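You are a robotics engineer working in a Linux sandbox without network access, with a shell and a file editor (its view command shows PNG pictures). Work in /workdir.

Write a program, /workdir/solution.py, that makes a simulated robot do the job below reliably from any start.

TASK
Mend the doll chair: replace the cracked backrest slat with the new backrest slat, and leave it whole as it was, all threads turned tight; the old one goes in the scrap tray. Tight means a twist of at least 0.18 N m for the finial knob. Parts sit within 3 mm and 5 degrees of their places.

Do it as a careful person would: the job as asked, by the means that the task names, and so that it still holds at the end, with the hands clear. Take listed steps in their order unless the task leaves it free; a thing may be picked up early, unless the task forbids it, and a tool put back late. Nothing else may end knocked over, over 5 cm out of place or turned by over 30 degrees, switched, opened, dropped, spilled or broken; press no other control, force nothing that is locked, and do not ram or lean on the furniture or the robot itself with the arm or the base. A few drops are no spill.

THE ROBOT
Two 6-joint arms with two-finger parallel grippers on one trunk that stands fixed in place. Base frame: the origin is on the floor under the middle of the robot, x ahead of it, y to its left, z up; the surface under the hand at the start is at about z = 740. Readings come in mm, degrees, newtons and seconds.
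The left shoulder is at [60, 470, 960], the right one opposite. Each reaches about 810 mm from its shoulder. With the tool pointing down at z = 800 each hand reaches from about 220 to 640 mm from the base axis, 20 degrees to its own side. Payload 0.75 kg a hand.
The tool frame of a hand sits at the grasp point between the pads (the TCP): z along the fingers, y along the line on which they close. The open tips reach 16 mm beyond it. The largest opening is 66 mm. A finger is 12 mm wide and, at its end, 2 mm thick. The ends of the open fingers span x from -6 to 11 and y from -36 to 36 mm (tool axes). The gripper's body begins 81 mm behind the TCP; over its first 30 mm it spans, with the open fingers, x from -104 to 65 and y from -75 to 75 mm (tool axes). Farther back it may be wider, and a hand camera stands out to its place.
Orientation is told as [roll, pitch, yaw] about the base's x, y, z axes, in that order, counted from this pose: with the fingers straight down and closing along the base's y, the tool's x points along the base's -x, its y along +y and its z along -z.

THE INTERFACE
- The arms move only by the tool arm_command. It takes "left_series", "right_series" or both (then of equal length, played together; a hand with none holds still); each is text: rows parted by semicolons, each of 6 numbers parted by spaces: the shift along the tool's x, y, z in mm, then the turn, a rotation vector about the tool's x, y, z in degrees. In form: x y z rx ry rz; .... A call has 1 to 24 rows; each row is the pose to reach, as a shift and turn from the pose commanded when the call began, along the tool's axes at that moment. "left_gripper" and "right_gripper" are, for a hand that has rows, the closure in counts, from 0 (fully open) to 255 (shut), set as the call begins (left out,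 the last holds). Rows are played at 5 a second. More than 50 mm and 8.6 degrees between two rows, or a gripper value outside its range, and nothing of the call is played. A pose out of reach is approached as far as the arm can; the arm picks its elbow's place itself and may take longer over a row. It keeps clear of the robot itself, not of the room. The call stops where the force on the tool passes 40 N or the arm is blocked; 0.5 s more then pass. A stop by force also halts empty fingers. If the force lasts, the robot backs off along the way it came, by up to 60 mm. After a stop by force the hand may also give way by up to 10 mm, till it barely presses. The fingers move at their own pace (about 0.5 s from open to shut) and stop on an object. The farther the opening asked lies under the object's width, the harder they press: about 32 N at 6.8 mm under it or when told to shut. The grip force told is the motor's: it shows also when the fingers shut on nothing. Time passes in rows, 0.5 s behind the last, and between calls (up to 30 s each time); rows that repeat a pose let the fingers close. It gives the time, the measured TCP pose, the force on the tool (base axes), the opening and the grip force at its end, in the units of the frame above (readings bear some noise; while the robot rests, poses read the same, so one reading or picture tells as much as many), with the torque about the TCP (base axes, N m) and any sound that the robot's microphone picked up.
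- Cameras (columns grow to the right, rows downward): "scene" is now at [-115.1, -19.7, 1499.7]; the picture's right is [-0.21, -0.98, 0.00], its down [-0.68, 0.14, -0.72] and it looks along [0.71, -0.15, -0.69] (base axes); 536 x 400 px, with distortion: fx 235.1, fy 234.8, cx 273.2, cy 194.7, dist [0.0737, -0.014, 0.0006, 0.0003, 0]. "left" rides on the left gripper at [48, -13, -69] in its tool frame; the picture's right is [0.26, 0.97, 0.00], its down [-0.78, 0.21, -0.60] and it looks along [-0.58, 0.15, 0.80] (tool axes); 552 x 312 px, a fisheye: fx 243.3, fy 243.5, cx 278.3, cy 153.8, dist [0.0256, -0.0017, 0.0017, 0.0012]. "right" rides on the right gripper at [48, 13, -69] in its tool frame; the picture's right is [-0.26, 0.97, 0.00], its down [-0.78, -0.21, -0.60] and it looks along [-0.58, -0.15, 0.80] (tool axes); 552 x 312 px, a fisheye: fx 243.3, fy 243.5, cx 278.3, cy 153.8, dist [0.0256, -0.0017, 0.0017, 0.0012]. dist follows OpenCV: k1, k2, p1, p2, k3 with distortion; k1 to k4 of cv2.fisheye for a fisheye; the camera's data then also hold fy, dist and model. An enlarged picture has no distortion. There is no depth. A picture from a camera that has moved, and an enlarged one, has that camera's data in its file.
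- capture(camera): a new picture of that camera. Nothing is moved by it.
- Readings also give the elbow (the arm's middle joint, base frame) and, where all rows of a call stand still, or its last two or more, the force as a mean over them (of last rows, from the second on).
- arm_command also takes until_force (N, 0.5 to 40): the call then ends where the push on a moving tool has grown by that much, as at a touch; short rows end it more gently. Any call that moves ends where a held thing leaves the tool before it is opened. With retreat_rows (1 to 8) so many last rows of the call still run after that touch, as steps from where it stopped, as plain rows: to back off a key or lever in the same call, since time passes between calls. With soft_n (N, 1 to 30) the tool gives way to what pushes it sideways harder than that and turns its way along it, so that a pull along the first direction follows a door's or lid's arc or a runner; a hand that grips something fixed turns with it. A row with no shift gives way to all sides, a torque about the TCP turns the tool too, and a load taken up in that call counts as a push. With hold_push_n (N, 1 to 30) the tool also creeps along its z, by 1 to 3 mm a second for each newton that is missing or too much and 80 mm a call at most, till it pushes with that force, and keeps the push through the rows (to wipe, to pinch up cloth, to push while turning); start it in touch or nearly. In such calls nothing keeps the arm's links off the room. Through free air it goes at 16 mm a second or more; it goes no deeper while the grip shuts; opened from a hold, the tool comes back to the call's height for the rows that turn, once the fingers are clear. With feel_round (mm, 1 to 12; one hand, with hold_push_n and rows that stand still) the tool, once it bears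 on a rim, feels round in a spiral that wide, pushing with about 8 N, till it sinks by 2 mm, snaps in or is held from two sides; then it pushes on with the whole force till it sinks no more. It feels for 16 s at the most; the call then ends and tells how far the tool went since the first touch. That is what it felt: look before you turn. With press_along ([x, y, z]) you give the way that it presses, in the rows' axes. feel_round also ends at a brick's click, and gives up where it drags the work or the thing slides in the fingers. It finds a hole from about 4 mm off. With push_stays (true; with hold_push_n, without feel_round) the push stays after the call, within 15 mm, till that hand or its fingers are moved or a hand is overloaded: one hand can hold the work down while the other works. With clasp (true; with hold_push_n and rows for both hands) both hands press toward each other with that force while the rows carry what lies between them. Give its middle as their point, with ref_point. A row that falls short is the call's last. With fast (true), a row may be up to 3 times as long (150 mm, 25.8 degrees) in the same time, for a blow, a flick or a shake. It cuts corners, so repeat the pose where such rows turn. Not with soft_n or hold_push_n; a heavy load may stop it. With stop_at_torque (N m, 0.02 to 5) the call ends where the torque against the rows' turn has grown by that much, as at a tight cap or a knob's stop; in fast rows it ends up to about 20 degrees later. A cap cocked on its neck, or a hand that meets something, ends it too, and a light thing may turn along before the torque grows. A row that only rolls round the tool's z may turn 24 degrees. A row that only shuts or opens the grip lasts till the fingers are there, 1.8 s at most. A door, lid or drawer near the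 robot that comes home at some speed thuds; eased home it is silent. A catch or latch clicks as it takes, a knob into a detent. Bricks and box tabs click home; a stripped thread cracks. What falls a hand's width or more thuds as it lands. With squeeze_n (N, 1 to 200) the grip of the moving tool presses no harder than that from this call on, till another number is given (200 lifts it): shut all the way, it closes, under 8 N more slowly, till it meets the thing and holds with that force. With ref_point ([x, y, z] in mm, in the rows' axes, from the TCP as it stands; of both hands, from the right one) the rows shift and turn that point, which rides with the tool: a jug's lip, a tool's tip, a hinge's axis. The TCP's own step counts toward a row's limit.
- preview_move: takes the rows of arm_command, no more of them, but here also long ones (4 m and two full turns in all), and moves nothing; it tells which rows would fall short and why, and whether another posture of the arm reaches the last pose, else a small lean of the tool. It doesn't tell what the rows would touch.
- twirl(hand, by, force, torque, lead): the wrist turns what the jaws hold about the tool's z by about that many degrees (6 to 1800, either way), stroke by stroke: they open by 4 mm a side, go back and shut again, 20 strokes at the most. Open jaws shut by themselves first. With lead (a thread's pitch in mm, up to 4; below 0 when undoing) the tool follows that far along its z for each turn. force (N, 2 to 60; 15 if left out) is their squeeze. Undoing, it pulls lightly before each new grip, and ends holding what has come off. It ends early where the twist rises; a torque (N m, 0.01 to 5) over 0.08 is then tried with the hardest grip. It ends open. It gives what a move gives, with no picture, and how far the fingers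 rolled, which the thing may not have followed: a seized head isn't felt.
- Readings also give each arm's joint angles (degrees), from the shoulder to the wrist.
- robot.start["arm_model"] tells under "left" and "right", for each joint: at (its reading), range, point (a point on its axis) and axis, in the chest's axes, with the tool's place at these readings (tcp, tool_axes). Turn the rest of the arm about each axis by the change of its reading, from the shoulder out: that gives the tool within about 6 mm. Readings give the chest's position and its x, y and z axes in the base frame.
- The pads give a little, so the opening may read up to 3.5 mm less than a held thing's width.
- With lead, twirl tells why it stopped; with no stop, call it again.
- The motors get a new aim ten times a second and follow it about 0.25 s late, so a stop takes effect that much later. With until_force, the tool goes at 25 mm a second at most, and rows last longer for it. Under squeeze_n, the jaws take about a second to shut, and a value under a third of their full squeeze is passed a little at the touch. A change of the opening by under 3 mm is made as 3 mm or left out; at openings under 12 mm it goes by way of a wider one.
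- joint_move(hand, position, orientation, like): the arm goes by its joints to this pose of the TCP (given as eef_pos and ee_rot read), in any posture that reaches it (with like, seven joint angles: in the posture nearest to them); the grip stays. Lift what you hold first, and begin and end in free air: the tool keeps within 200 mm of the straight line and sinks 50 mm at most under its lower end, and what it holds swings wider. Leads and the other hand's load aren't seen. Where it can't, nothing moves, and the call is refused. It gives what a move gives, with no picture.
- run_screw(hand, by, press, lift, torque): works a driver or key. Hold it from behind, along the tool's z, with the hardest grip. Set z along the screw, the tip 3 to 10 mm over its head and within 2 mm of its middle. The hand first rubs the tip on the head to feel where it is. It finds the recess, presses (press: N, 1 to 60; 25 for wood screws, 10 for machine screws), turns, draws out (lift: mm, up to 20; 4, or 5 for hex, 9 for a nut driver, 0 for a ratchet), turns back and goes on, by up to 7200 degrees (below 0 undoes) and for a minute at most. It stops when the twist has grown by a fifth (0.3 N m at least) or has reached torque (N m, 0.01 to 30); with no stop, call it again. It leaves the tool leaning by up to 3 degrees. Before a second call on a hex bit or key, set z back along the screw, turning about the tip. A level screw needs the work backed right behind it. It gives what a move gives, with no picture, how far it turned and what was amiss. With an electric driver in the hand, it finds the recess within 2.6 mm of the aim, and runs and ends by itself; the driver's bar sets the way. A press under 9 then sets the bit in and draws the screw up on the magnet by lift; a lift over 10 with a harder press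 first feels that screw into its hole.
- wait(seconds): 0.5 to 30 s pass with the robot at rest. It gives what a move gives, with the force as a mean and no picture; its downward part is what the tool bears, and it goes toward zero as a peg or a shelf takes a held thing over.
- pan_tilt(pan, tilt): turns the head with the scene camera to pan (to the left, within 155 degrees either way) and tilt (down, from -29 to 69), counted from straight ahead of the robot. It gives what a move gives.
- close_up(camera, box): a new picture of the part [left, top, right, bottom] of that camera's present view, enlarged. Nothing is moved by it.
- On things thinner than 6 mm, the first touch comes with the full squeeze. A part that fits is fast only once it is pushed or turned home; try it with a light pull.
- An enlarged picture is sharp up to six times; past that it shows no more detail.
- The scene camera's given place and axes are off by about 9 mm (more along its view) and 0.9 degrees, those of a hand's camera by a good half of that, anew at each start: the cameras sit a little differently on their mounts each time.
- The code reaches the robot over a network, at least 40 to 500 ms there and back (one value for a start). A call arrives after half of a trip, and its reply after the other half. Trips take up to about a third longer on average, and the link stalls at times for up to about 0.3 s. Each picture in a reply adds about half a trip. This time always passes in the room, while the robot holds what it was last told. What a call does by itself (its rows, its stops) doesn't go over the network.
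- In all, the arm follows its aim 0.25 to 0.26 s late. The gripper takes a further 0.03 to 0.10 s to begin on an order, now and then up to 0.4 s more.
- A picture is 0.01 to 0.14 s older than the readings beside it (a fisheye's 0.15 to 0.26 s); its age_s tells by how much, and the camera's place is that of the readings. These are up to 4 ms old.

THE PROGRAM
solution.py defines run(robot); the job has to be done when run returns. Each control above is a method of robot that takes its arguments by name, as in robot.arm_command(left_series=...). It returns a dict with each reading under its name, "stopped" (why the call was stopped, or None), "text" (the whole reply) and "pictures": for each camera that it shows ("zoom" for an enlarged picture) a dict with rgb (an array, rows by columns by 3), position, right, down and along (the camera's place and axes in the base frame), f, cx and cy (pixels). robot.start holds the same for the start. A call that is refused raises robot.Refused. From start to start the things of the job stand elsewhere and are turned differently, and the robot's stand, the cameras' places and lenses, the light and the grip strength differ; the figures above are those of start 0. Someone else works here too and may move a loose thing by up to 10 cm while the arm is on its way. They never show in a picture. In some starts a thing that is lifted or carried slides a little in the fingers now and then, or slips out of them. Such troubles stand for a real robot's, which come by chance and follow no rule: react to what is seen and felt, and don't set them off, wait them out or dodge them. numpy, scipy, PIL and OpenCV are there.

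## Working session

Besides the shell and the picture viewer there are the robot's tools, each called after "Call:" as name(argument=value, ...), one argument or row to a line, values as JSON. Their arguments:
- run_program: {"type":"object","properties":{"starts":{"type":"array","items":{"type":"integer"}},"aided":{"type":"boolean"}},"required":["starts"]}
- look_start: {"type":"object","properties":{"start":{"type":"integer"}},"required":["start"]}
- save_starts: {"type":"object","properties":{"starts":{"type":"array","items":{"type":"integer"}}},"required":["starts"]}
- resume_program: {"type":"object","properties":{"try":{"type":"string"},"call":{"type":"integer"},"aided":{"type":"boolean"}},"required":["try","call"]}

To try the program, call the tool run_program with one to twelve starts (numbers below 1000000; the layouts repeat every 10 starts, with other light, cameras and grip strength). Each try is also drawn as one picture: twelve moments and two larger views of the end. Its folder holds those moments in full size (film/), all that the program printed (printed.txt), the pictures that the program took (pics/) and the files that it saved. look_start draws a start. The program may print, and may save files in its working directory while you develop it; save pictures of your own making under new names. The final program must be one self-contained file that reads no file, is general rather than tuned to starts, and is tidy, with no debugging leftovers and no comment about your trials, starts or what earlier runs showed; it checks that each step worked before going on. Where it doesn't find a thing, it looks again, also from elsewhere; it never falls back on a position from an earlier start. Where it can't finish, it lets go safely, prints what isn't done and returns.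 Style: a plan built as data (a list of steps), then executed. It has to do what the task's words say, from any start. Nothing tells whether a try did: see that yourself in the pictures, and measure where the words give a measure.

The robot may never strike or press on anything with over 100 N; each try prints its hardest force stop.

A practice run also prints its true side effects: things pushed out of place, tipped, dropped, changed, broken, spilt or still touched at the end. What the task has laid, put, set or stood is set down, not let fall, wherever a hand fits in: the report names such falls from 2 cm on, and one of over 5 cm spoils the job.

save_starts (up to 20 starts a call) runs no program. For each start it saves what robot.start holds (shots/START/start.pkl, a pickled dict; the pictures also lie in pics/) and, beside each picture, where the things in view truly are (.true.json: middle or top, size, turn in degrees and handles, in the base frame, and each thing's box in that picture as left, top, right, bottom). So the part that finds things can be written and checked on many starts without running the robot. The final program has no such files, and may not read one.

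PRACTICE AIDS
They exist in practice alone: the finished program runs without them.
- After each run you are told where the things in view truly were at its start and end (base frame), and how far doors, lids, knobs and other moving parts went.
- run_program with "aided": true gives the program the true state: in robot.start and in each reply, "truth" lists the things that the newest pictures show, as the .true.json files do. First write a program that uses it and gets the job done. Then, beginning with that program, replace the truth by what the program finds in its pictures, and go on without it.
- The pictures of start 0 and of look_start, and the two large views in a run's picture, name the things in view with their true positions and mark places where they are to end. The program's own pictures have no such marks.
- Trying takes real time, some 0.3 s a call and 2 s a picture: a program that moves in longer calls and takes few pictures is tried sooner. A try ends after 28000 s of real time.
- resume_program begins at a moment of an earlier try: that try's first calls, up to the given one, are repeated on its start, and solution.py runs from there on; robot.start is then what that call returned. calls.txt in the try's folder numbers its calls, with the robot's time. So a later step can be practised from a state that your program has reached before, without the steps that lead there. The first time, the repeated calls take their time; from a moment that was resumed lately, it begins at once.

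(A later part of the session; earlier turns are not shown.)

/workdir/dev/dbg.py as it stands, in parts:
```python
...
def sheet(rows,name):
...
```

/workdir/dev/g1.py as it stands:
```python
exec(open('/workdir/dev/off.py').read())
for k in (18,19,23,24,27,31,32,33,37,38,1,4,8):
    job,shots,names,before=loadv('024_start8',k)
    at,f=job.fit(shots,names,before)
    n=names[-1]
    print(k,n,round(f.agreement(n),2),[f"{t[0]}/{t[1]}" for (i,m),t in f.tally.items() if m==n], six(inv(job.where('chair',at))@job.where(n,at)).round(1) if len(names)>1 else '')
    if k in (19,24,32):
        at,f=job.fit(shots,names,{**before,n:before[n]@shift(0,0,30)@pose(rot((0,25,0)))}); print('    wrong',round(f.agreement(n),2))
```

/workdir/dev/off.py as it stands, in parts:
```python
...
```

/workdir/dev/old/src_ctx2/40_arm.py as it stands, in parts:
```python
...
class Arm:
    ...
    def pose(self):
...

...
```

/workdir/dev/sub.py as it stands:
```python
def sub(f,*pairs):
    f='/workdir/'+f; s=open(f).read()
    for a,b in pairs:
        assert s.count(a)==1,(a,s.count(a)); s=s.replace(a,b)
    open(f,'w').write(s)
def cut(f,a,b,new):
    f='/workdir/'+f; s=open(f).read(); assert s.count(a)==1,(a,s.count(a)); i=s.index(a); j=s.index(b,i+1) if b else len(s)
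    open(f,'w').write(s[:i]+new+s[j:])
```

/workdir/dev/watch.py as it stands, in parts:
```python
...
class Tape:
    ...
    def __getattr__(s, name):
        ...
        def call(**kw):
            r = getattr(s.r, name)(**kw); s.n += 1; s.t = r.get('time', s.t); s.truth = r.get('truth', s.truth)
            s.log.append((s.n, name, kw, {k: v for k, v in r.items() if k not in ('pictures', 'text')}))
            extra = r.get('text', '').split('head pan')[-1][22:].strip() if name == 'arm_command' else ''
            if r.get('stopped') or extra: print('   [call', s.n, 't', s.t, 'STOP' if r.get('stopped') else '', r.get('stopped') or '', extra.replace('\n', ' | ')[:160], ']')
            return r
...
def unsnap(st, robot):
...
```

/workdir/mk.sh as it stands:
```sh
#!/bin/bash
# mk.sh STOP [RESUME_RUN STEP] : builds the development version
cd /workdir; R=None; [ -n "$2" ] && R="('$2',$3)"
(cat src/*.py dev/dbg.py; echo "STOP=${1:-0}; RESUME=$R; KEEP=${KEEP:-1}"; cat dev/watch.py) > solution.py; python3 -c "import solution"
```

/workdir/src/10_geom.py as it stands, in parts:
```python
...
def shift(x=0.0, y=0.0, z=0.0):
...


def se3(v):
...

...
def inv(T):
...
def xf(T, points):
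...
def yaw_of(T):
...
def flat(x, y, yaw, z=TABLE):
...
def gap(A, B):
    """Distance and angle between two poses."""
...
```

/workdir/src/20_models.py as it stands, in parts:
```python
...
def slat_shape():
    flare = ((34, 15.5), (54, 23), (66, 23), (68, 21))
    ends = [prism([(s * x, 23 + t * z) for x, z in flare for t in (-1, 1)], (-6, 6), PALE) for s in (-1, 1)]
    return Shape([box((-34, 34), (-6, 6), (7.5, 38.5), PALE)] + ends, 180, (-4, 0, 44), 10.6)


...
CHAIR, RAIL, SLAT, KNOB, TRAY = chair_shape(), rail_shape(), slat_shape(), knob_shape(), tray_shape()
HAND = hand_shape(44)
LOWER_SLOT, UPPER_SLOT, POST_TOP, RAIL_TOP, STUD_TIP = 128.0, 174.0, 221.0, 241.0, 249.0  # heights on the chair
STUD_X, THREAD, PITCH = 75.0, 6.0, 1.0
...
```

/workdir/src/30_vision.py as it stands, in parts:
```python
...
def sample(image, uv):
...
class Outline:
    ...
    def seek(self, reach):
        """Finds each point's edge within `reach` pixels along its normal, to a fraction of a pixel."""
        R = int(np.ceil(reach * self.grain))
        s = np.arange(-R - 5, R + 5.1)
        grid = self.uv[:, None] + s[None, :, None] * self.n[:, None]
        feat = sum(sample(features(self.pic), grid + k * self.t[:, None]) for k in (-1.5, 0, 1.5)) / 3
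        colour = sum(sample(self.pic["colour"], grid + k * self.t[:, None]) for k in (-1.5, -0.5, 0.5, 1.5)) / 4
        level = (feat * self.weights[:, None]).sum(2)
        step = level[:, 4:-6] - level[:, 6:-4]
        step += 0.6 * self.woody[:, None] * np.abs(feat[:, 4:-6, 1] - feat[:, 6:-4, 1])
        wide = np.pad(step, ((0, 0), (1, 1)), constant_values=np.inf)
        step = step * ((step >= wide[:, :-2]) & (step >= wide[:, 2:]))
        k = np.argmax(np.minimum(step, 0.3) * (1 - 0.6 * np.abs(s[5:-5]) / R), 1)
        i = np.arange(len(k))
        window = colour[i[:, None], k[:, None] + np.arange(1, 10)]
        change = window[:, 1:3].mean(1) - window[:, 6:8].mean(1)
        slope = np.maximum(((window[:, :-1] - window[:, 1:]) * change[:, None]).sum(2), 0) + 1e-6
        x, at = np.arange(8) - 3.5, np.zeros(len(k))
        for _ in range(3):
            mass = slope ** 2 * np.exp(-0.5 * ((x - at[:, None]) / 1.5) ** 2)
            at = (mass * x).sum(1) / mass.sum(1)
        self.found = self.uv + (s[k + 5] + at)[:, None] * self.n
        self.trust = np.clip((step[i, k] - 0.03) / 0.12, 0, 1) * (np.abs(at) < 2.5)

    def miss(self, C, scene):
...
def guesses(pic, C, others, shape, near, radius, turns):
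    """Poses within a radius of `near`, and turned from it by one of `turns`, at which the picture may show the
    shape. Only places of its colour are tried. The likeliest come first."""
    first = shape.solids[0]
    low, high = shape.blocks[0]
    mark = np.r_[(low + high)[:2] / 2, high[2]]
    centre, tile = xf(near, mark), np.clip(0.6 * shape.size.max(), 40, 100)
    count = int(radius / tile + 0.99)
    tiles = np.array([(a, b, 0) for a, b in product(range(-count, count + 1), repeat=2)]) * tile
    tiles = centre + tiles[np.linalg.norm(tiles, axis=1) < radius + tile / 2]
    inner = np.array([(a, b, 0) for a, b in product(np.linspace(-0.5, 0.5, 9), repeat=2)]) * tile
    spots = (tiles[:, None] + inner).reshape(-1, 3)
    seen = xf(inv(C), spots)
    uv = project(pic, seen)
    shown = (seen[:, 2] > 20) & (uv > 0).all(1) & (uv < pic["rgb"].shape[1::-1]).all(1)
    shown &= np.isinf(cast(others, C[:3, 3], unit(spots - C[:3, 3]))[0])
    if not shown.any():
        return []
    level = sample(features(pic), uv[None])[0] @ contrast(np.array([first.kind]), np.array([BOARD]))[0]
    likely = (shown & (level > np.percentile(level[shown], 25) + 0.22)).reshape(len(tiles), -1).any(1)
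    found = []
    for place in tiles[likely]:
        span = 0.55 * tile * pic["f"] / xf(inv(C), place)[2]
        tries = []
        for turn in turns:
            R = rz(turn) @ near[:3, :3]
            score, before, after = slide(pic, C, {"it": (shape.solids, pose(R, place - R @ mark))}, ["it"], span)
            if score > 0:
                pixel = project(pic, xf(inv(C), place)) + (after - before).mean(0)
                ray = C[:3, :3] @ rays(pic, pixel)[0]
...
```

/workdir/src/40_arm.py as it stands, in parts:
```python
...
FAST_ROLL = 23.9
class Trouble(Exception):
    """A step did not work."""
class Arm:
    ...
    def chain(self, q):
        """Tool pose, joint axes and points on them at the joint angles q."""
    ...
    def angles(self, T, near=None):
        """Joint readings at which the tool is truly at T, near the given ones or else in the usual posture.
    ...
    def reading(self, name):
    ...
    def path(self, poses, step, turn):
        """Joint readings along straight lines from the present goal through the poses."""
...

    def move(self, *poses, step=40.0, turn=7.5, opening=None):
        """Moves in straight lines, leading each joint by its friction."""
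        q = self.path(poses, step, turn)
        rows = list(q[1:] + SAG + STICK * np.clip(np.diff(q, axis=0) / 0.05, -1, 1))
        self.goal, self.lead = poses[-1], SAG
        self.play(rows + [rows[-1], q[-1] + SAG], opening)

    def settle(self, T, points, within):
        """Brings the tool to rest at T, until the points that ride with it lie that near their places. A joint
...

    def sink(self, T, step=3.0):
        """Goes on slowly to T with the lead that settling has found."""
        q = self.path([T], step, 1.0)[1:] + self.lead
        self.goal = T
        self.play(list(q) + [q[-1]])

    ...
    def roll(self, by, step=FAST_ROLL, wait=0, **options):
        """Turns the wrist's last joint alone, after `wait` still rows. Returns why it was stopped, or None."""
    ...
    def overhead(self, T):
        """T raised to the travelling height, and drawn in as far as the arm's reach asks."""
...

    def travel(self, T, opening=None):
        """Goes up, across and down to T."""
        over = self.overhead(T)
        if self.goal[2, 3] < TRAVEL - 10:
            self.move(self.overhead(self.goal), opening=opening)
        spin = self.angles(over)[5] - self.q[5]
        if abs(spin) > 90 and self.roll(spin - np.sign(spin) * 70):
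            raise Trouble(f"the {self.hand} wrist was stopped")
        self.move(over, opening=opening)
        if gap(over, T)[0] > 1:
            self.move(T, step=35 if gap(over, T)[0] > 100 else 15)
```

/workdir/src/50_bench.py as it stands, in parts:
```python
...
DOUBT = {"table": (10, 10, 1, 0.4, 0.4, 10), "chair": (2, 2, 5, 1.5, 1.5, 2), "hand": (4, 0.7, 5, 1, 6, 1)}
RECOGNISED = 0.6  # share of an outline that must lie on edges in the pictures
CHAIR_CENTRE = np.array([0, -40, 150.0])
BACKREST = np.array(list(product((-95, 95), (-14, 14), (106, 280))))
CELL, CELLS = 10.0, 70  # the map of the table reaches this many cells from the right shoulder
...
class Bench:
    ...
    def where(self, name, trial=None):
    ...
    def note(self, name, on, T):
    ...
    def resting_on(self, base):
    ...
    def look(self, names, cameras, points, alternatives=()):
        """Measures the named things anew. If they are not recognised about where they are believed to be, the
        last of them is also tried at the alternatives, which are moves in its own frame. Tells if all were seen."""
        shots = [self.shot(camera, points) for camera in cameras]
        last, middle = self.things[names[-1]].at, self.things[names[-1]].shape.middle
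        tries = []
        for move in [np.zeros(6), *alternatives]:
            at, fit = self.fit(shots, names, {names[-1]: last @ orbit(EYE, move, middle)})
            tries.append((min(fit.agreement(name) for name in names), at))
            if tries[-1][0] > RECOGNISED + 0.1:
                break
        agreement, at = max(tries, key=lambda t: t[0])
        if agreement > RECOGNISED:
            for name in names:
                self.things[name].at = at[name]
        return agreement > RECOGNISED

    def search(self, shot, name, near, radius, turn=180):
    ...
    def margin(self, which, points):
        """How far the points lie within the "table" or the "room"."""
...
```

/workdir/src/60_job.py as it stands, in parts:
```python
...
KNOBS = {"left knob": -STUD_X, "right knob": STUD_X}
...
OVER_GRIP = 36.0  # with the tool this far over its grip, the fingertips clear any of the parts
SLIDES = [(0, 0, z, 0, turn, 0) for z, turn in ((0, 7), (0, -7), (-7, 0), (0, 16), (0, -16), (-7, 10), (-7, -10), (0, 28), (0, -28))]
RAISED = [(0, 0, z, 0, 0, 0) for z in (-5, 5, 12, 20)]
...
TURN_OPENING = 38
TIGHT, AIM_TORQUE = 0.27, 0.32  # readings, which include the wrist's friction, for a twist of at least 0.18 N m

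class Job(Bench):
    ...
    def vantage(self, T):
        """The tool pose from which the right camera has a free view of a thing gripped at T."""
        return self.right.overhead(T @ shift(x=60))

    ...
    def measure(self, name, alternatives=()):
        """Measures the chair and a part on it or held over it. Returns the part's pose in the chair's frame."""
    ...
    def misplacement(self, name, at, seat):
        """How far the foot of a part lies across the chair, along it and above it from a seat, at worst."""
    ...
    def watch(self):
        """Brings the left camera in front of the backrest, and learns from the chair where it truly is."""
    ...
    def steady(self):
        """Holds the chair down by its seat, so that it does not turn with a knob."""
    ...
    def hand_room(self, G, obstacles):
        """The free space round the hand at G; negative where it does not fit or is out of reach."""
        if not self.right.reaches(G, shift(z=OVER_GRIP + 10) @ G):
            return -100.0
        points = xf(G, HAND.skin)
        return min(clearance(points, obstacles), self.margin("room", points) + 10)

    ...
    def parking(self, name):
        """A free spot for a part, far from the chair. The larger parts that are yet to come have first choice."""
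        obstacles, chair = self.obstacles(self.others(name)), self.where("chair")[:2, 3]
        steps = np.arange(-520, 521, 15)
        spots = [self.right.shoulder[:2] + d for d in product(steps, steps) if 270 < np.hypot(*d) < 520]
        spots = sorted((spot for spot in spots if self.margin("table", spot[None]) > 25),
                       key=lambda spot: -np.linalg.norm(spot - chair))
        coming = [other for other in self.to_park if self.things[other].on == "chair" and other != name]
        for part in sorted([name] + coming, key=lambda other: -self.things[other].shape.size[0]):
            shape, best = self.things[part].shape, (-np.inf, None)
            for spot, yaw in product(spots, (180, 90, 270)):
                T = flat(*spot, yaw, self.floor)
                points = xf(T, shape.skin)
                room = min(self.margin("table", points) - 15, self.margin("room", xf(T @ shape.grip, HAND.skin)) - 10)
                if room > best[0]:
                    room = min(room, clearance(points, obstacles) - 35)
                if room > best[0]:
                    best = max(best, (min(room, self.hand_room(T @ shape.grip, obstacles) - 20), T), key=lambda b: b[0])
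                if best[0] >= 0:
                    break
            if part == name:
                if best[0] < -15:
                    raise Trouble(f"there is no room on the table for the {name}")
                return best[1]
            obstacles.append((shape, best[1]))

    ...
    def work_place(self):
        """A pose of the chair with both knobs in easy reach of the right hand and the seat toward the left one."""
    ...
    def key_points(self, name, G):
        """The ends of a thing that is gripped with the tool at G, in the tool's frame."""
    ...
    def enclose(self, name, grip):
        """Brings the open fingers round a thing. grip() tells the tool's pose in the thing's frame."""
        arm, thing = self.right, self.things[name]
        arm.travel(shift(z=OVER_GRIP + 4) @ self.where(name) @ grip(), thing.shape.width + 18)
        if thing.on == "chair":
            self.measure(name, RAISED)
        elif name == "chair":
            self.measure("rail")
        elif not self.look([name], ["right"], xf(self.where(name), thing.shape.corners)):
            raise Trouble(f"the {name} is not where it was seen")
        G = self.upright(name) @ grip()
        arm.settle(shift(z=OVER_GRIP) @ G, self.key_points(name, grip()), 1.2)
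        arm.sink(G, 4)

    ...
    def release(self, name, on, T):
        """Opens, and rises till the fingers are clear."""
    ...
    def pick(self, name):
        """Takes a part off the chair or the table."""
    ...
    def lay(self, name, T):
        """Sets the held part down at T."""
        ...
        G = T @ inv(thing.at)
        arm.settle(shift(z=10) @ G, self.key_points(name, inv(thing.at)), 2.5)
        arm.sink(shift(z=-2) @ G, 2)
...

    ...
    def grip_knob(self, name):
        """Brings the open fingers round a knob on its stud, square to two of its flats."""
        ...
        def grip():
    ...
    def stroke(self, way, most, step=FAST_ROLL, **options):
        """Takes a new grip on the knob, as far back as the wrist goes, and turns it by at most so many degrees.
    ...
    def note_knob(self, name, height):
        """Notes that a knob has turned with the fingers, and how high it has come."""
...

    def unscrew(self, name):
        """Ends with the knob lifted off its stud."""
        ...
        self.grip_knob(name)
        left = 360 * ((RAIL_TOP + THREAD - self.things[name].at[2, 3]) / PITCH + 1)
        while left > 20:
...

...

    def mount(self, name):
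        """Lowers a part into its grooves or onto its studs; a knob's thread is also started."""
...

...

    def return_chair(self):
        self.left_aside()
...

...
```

View /workdir/pics/s.png

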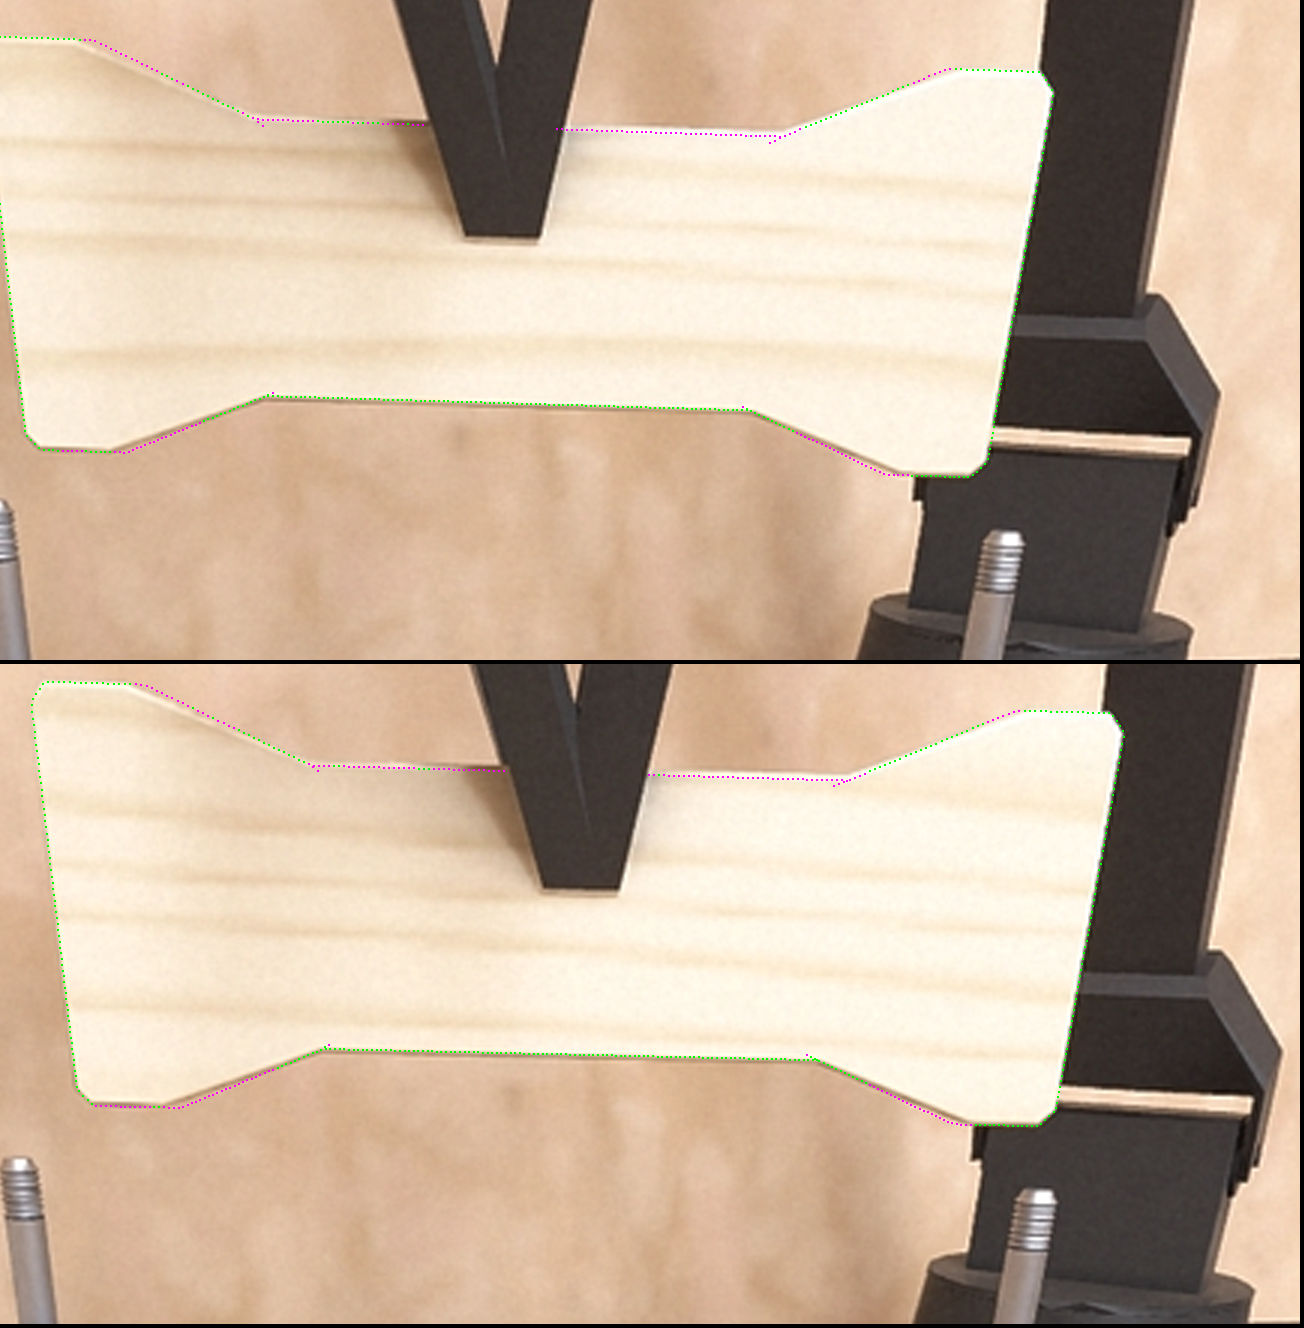

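```bash
cd /workdir; python3 - <<'E'
exec(open('/workdir/dev/sub.py').read())
sub('src/20_models.py',("((34, 15.5), (54, 23), (66, 23), (68, 21))","((34, 16), (56, 23), (66, 23), (68, 21))"),("(7.5, 38.5)","(7, 39)"))
E
python3 dev/g1.py; sed -i 's/step += 0.6 \* self.woody/step += 0.0 * self.woody/' src/30_vision.py;  python3 dev/g1.py | head -9;  sed -i 's/step += 0.0 \* self.woody/step += 0.6 * self.woody/' src/30_vision.py
```

```text
18 sound slat 0.86 ['59/65', '27/47', '83/85'] [  0.9  -0.7 174.1  -0.3  -0.    0. ]
19 sound slat 0.82 ['50/52', '26/41', '120/146'] [  4.9  -3.5 258.    0.5  -0.3   0.9]
    wrong 0.26
23 cracked slat 0.75 ['75/107', '8/19', '73/82'] [  0.7   1.7 127.5   2.8   0.1   0.3]
24 cracked slat 0.59 ['60/79', '23/53', '80/143'] [  4.2  -2.  255.2   1.4  -0.3   0.6]
    wrong 0.25
27 cracked slat 0.82 ['62/75', '45/55'] 
31 new slat 0.84 ['73/78', '45/58', '111/138'] [  8.2  -5.5 268.2  -0.    0.1   1.2]
32 new slat 0.86 ['77/79', '43/57', '120/143'] [  0.3  -0.6 256.9   0.1  -0.    0. ]
    wrong 0.33
33 new slat 0.87 ['77/79', '46/56', '114/138'] [  0.   -1.7 220.9  -0.5   0.5   0.4]
37 new slat 0.85 ['78/81', '39/51', '107/131'] [ -0.5  -0.6 213.1  -0.3   0.3  -0. ]
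38 new slat 0.92 ['105/111', '17/26', '81/84'] [ -0.5  -0.3 127.9   0.1  -0.1   0.1]
1 left knob 0.8 ['48/66', '29/30'] [-75.7  -0.2 242.   -0.2  -0.3  22.4]
4 left knob 0.77 ['47/64', '14/15'] [-69.   -7.5 263.4  -0.1  -1.8   2.2]
8 right knob 0.95 ['70/74', '22/23'] [ 75.3  -0.4 241.7   0.1   0.1  22.5]
18 sound slat 0.86 ['59/64', '26/46', '83/85'] [  1.1  -0.6 174.1  -0.3  -0.    0. ]
19 sound slat 0.81 ['50/52', '26/41', '118/146'] [  4.9  -3.5 258.    0.5  -0.3   0.9]
    wrong 0.25
23 cracked slat 0.74 ['71/108', '10/19', '73/82'] [  0.7   1.9 127.4   3.    0.1   0.3]
24 cracked slat 0.52 ['62/78', '27/54', '56/145'] [  4.4  -2.6 255.    0.7  -0.8   0.6]
    wrong 0.22
27 cracked slat 0.82 ['62/75', '45/55'] 
31 new slat 0.84 ['75/78', '45/58', '110/138'] [  8.2  -5.5 268.2   0.    0.1   1.2]
32 new slat 0.86 ['77/79', '43/57', '119/143'] [  0.2  -0.6 256.9   0.   -0.   -0. ]
```

```bash
cd /workdir/runs/024_start8; python3 - <<'E'
import pickle, numpy as np
L=pickle.load(open('log.pkl','rb'))
for n,name,kw,r in L:
    if name=='arm_command' and (n in (100,101,108,109,156,157) or 328<=n<=339):
        print(n, r['right_eef_pos'], r['right_ee_rot'], r['right_joint angles'], r['right_ft_force'], r['right_torque'], (r['stopped'] or '')[:20])
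from PIL import Image
a=[Image.open(f'film/{f}.png') for f in ('05_213s','11_630s')]
print(a[0].size)
Image.fromarray(np.hstack([np.array(i.convert('RGB')) for i in a])).save('/workdir/pics/s.png')
E
```

```text
100 [405.1, -572.5, 1047.4] [1.9, -2.6, 89.6] [-17.6, 1.8, 0.0, 90.3, 1.9, 90.4, -107.4] [-1.2, -0.2, -1.7] [-0.03, -0.03, -0.02] 
101 [404.2, -568.6, 802.1] [1.5, -2.2, 89.1] [-17.0, 20.3, 0.0, 116.5, 2.4, 45.2, -107.9] [-0.8, -0.6, 0.9] [0.03, -0.01, -0.01] 
108 [404.3, -580.6, 762.8] [1.2, -1.8, 89.7] [-18.5, 26.5, 0.0, 116.5, 2.1, 38.7, -109.9] [0.5, -0.4, 3.7] [-0.04, 0.07, 0.02] 
109 [404.2, -580.6, 762.7] [1.2, -1.8, 89.7] [-18.5, 26.5, 0.0, 116.5, 2.1, 38.7, -109.9] [0.2, 0.7, -0.8] [-0.02, -0.02, 0.0] 
156 [566.6, -489.3, 757.4] [-2.1, 0.0, -90.1] [-2.1, 47.6, 0.0, 75.0, 0.0, 59.6, 87.9] [-2.7, -0.7, 5.3] [0.02, 0.02, 0.03] 
157 [567.1, -489.3, 757.2] [-2.0, 0.0, -90.1] [-2.1, 47.6, 0.0, 75.0, 0.0, 59.4, 87.9] [2.1, 0.0, 0.0] [-0.03, 0.04, 0.02] 
328 [319.4, -576.8, 1053.2] [1.7, -4.8, 90.9] [-24.9, -12.5, 0.0, 105.1, 3.5, 91.0, -116.0] [-2.0, 2.7, 1.0] [-0.19, -0.13, -0.13] stopped in row 15 (r
329 [319.6, -577.1, 1053.0] [1.7, -4.7, 90.9] [-24.9, -12.5, 0.0, 105.2, 3.4, 90.9, -116.0] [-1.1, 3.3, 1.4] [-0.28, -0.11, -0.11] 
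330 [318.6, -577.4, 1057.5] [1.8, -4.4, 90.8] [-24.8, -12.7, 0.0, 104.4, 3.1, 91.8, -115.7] [-0.4, 1.2, -1.2] [-0.02, -0.04, -0.03] 
331 [318.9, -577.0, 1057.9] [2.0, -4.8, 90.8] [-24.8, -12.5, 0.0, 104.2, 3.4, 92.1, -115.8] [-0.6, 0.9, 0.7] [-0.13, -0.03, -0.1] stopped in row 4 (ri
332 [318.8, -577.3, 1057.8] [2.0, -4.6, 90.9] [-24.8, -12.5, 0.0, 104.2, 3.2, 92.1, -115.8] [-0.1, 1.5, 0.5] [-0.06, -0.06, -0.02] 
333 [318.9, -577.1, 1058.9] [2.1, -4.6, 90.9] [-24.8, -12.5, 0.0, 104.0, 3.2, 92.3, -115.8] [1.4, 0.5, 1.0] [0.0, 0.07, -0.06] 
334 [318.8, -576.3, 1059.6] [1.7, -5.1, 91.5] [-25.0, -12.6, 0.0, 103.9, 3.7, 92.4, -116.6] [-0.4, 1.8, -0.6] [-0.09, -0.08, -0.06] stopped in row 4 (ri
335 [318.8, -576.3, 1059.6] [1.8, -5.0, 91.6] [-25.0, -12.6, 0.0, 103.9, 3.7, 92.4, -116.6] [-0.1, 1.4, 1.0] [-0.11, 0.01, -0.01] 
336 [318.9, -576.5, 1059.6] [1.8, -4.9, 91.6] [-24.9, -12.6, 0.0, 103.9, 3.6, 92.3, -116.6] [-0.3, 1.1, -0.4] [-0.07, -0.1, -0.07] 
337 [319.2, -576.2, 1059.8] [1.7, -5.1, 91.7] [-24.9, -12.5, 0.0, 103.8, 3.7, 92.5, -116.7] [-0.2, 0.2, 0.5] [-0.07, 0.01, -0.04] stopped in row 4 (ri
338 [319.2, -576.2, 1059.8] [1.8, -5.1, 91.7] [-24.9, -12.5, 0.0, 103.8, 3.7, 92.5, -116.7] [0.4, 0.2, 0.1] [-0.04, 0.03, -0.01] 
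339 [319.2, -576.2, 1059.8] [1.8, -5.1, 91.7] [-24.9, -12.5, 0.0, 103.8, 3.7, 92.5, -116.7] [-1.1, 1.6, -0.8] [-0.05, -0.06, 0.0] 
(640, 400)
```

View /workdir/pics/s.png

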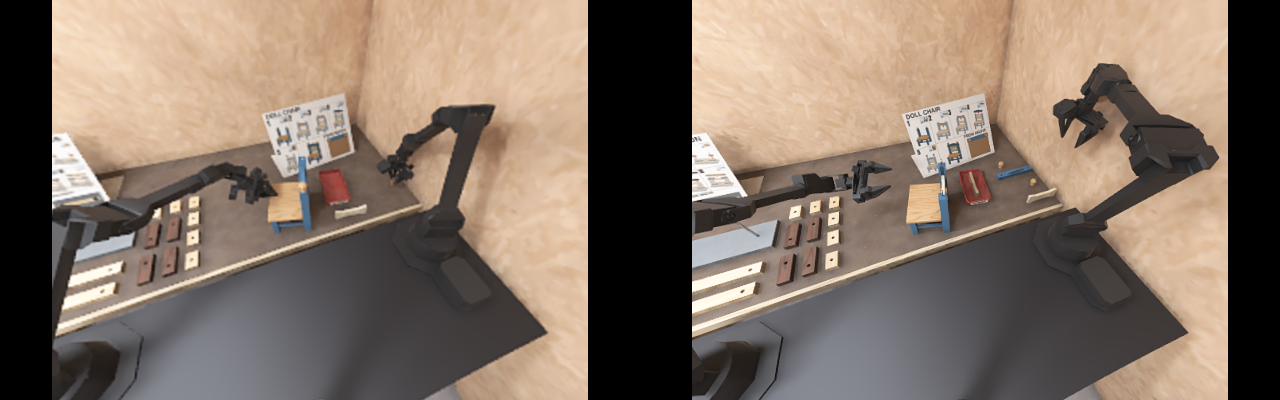

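```bash
cd /workdir; python3 - <<'E'
exec(open('/workdir/dev/sub.py').read())
cut('src/40_arm.py','    def travel(self','\n\n\n# never','') if False else None
s=open('src/40_arm.py').read()
i=s.index('    def travel(self')
s=s[:i]+'''    def travel(self, T, opening=None):
        """Goes up, across and down to T. The way across is bent as the joints would go, so that the wrist turns
        the way that its range allows."""
        start, over = self.overhead(self.goal), self.overhead(T)
        via = self.chain((self.path([start], 100, 20)[-1] + self.angles(over)) / 2 + self.offsets)[0]
        via[2, 3] = (start[2, 3] + over[2, 3]) / 2
        way = [start] * bool(gap(self.goal, start)[0] > 10) + [via] * bool(gap(start, over)[0] > 60) + [over]
        self.move(*way, opening=opening)
        if gap(over, T)[0] > 1:
            self.move(T, step=35 if gap(over, T)[0] > 100 else 15)


'''
open('src/40_arm.py','w').write(s)
sub('src/40_arm.py',
("[via] * bool(gap(start, over)[0] > 60)","[via] * bool(max(gap(start, over)) > 60)"),
("step=40.0, turn=7.5, opening=None","step=40.0, turn=7.2, opening=None"),
('''    def sink(self, T, step=3.0):''','''    def trim(self):
        """Corrects the lead by what the joints now miss."""
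        self.lead = self.lead + 0.8 * (self.path([self.goal], 100, 20)[-1] - self.q)

    def sink(self, T, step=3.0):'''))
sub('src/30_vision.py',
('''    tiles = np.array([(a, b, 0) for a, b in product(range(-count, count + 1), repeat=2)]) * tile
    tiles = centre + tiles[np.linalg.norm(tiles, axis=1) < radius + tile / 2]
''','''    tiles = centre + np.array([(a, b, 0) for a, b in product(range(-count, count + 1), repeat=2)]) * tile
'''),
('''    found = []
''','''    likely &= np.linalg.norm(tiles - centre, axis=1) < radius + tile / 2
    found = []
'''))
sub('src/50_bench.py',
('''            if tries[-1][0] > RECOGNISED + 0.1:
''','''            if tries[-1][0] > RECOGNISED + 0.15:
'''),
('''        if agreement > RECOGNISED:
            for name in names:
                self.things[name].at = at[name]
        return agreement > RECOGNISED
''','''        if agreement > CONFIRMED:
            for name in names:
                self.things[name].at = at[name]
        return agreement > CONFIRMED
'''),
('''RECOGNISED = 0.6  # share of an outline that must lie on edges in the pictures
''','''RECOGNISED = 0.6  # share of an outline that must lie on edges in the pictures
CONFIRMED = 0.48  # the same for a thing that is seen where it is expected
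'''))
sub('src/60_job.py',
("return self.right.overhead(T @ shift(x=60))","return self.right.overhead(T) @ se3((22, 0, 0, 0, 11, 0))"),
('self.margin("room", points) + 10)','self.margin("room", points) - 15)'),
('''                points = xf(T, shape.skin)
                room = min(self.margin("table", points) - 15, self.margin("room", xf(T @ shape.grip, HAND.skin)) - 10)
                if room > best[0]:
''','''                points = xf(T, shape.skin)
                room = min(self.margin("table", points) - 15, self.margin("room", xf(T @ shape.grip, HAND.skin)) - 35)
                if room > best[0]:
'''),
("for spot, yaw in product(spots, (180, 90, 270)):","for yaw, spot in product((180, 90, 270), spots):"),
("if best[0] < -15:","if best[0] < -12:"),
("arm.settle(shift(z=OVER_GRIP) @ G, self.key_points(name, grip()), 1.2)",
 "within = 3 if thing.on == \"table\" and name not in KNOBS else 1.3\n        arm.settle(shift(z=OVER_GRIP) @ G, self.key_points(name, grip()), within)"),
("self.key_points(name, inv(thing.at)), 2.5)","self.key_points(name, inv(thing.at)), 4)"),
("left = 360 * ((RAIL_TOP + THREAD - self.things[name].at[2, 3]) / PITCH + 1)",
 "left = 360 * (min(THREAD, RAIL_TOP + THREAD + 1.5 - self.things[name].at[2, 3]) / PITCH + 0.75)"),
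)
cut('src/60_job.py','    def mount(self','    def return_chair','''    def seated(self, name, rest):
        across, along, above = self.misplacement(name, self.measure(name, RAISED), rest)
        return max(across, along) < 2.5 and above < (2.5 if name in KNOBS else 1.5)

    def mount(self, name):
        """Lowers a part into its grooves or onto its studs; a knob's thread is also started."""
        arm, thing = self.right, self.things[name]
        rest = self.seats[name] @ shift(z=THREAD * (name in KNOBS))
        self.watch()
        if thing.on == "chair" and self.seated(name, rest):
            return
        self.pick(name)
        self.enter(name, rest)
        if name in KNOBS:
            arm.roll(KNOB.period * np.floor((arm.limits[5, 1] - 6 - arm.q[5]) / KNOB.period), 12)
            self.stroke(1, 360)
            self.release_knob(name, rest[2, 3] - PITCH)
        else:
            arm.sink(shift(z=-2) @ self.where("chair") @ rest @ pose(thing.shape.grip[:3, :3], inv(thing.at)[:3, 3]), 4)
            self.release(name, "chair", self.where("chair") @ rest)
        if not self.seated(name, rest):
            raise Trouble(f"the {name} is not seated")

    def enter(self, name, rest):
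        """Aligns the held part over its seat by eye, and sinks it till it has entered."""
        arm, thing = self.right, self.things[name]
        mouth = POST_TOP if thing.shape is SLAT else STUD_TIP

        def level(height):
            return shift(z=height - rest[2, 3]) @ rest

        def tool(height):
            return self.where("chair") @ level(height) @ inv(thing.at)

        arm.travel(self.where("chair") @ level(STUD_TIP + 26) @ thing.shape.grip)
        self.measure(name, SLIDES)
        for _ in range(3):
            arm.settle(tool(STUD_TIP + 8), self.key_points(name, inv(thing.at)), 0.8)
            across, along, _ = self.misplacement(name, self.measure(name, SLIDES), rest)
            if across < 1.1 and along < (2 if thing.shape is SLAT else 1.1):
                break
        for height in (mouth + 4, max(mouth - 9, rest[2, 3] - 2)):
            arm.trim()
            arm.sink(tool(height), 3)
            across, along, above = self.misplacement(name, self.measure(name, SLIDES), level(mouth))
        if across > 2.5 or along > (5 if thing.shape is SLAT else 2.5) or above > -1:
            raise Trouble(f"the {name} did not enter")

    def twist(self):
        return float(abs(self.right.read[:3, 2] @ self.right.reading("torque")))

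    def tighten(self, name):
        """Runs a knob down quickly, slowly over the last turn, and then by small steps till the twist is there."""
        arm = self.right
        quick = 360 * ((self.things[name].at[2, 3] - RAIL_TOP) / PITCH - 1.3)
        self.steady()
        self.grip_knob(name)
        turned, twists = 0.0, [0.0, 0.0]
        while np.mean(twists[-2:]) < AIM_TORQUE and len(twists) < 50 and turned < max(quick, 0) + 1300:
            if twists[-1] < SNUG:
                fast = quick - turned > KNOB.period
                most = KNOB.period * np.floor((quick - turned) / KNOB.period) if fast else 360
                turned += self.stroke(1, most, FAST_ROLL if fast else 7, stop_at_torque=0.1)[0]
            elif arm.q[5] > arm.limits[5, 1] - 10:
                self.stroke(1, 9, 3)
            else:
                arm.roll(3 if twists[-1] < AIM_TORQUE - 0.03 else 1.5)
            twists.append(self.twist())
        self.release_knob(name, RAIL_TOP)
        self.watch()
        above = self.misplacement(name, self.measure(name, RAISED), self.seats[name])[2]
        if np.mean(sorted(twists)[-2:]) < TIGHT or above > 1.8:
            raise Trouble(f"the {name} is not tight")

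''')
sub('src/60_job.py',
("TIGHT, AIM_TORQUE = 0.27, 0.32  # readings, which include the wrist's friction, for a twist of at least 0.18 N m",
 "SNUG, TIGHT, AIM_TORQUE = 0.14, 0.28, 0.33  # readings in N m, with the wrist's friction; a twist of 0.18 is asked"),
('''    def unscrew(self, name):''','''    def release_knob(self, name, height):
        self.note_knob(name, height)
        self.release(name, "chair", self.where(name))

    def unscrew(self, name):'''))
E
cat > dev/g3.py <<'E'
exec(open('/workdir/dev/off.py').read())
LAY={0:((297,-301,-79),(522,-321,-97)),1:((338,-323,-64),(503,-326,-82)),2:((318,-327,-103),(478,-355,-55)),3:((361,-267,-56),(537,-359,-124)),4:((341,-322,-59),(508,-354,-99)),5:((308,-325,-85),(530,-344,-107)),6:((297,-308,-70),(481,-325,-71)),7:((332,-313,-88),(481,-308,-79)),8:((309,-315,-96),(477,-303,-98)),9:((305,-254,-104),(486,-326,-95))}
ims=[]
for k,(s,t) in LAY.items():
    job=unsnap(pickle.load(open('/workdir/runs/022_start8/step04.pkl','rb')),types.SimpleNamespace())
    job.things['new slat'].at=flat(*s); job.things['tray'].at=flat(*t); job.to_park=[*KNOBS,'rail','sound slat']
    job.things['chair'].at=job.work_place(); out=[]; t0=time.time()
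    for n in job.to_park:
        job.things[n].on='hand'; job.things[n].at=shift(z=-5000)
        T=job.parking(n); job.note(n,'table',T); out.append(f"{n} ({T[0,3]:.0f},{T[1,3]:.0f},{yaw_of(T):.0f})")
    print(k,*out,round(time.time()-t0,1))
    im=np.zeros((380,300,3),np.uint8); px=lambda P:np.c_[(-P[:,1]+0)*0.44,(760-P[:,0])*0.44].astype(int)
    g=np.array([(x,y,0) for x in range(200,760,4) for y in range(-680,0,4)]); m=sample(job.maps['table'],((g[:,:2]-job.right.shoulder[:2])/CELL+CELLS)[None,:,::-1])[0]
    for u in px(g[m>0]): im[u[1]:u[1]+2,u[0]:u[0]+2]=70
    for n in job.resting_on('table'):
        for u in px(xf(job.where(n),job.things[n].shape.skin)): cv2.circle(im,tuple(int(v) for v in u),1,(255,255,0),-1)
    ims.append(im[:250])
sheet([ims[:5],ims[5:]],'pics/s.png')
E
python3 dev/g3.py
```

```text
0 left knob (335,-540,180) right knob (395,-510,180) rail (545,-540,180) sound slat (530,-480,180) 0.6
1 left knob (335,-540,180) right knob (395,-510,180) rail (545,-540,180) sound slat (530,-480,180) 0.6
2 left knob (365,-405,180) right knob (320,-555,-90) rail (545,-540,180) sound slat (350,-495,180) 1.6
3 left knob (350,-420,180) right knob (305,-345,180) rail (545,-540,180) sound slat (350,-495,180) 0.9
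4 left knob (410,-300,180) right knob (335,-435,90) rail (545,-540,180) sound slat (395,-510,90) 1.5
5 left knob (380,-405,180) right knob (425,-330,180) rail (545,-540,180) sound slat (350,-495,180) 0.9
6 left knob (335,-540,180) right knob (395,-510,180) rail (545,-540,180) sound slat (530,-480,180) 0.6
7 left knob (335,-540,180) right knob (395,-510,180) rail (545,-540,180) sound slat (530,-480,180) 0.6
8 left knob (335,-540,180) right knob (395,-510,180) rail (545,-540,180) sound slat (530,-480,180) 0.6
9 left knob (335,-540,180) right knob (395,-510,180) rail (545,-540,180) sound slat (530,-480,180) 0.6
```

View /workdir/pics/s.png

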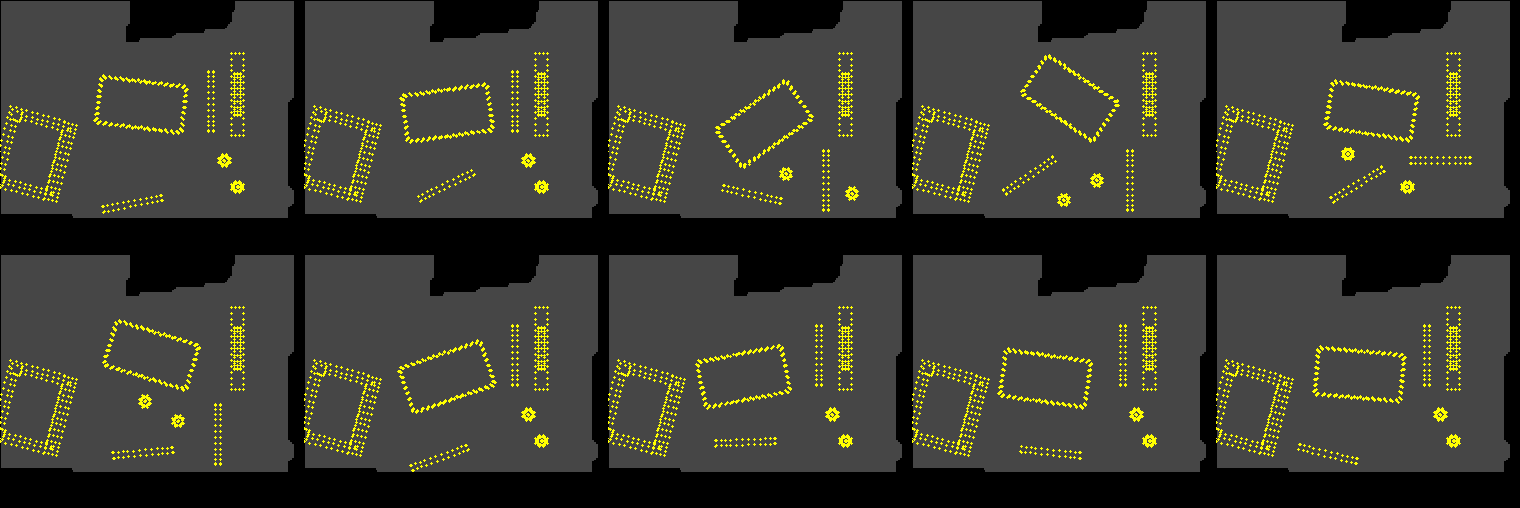

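```bash
cd /workdir; python3 - <<'E'
exec(open('/workdir/dev/sub.py').read())
sub('dev/watch.py',("if r.get('stopped') or extra: print(","extra = '' if 'stops so far' in extra and not r.get('stopped') and 'sound' not in extra else extra\n            if r.get('stopped') or extra: print("))
E
./mk.sh 0
```

```text
(no output)
```

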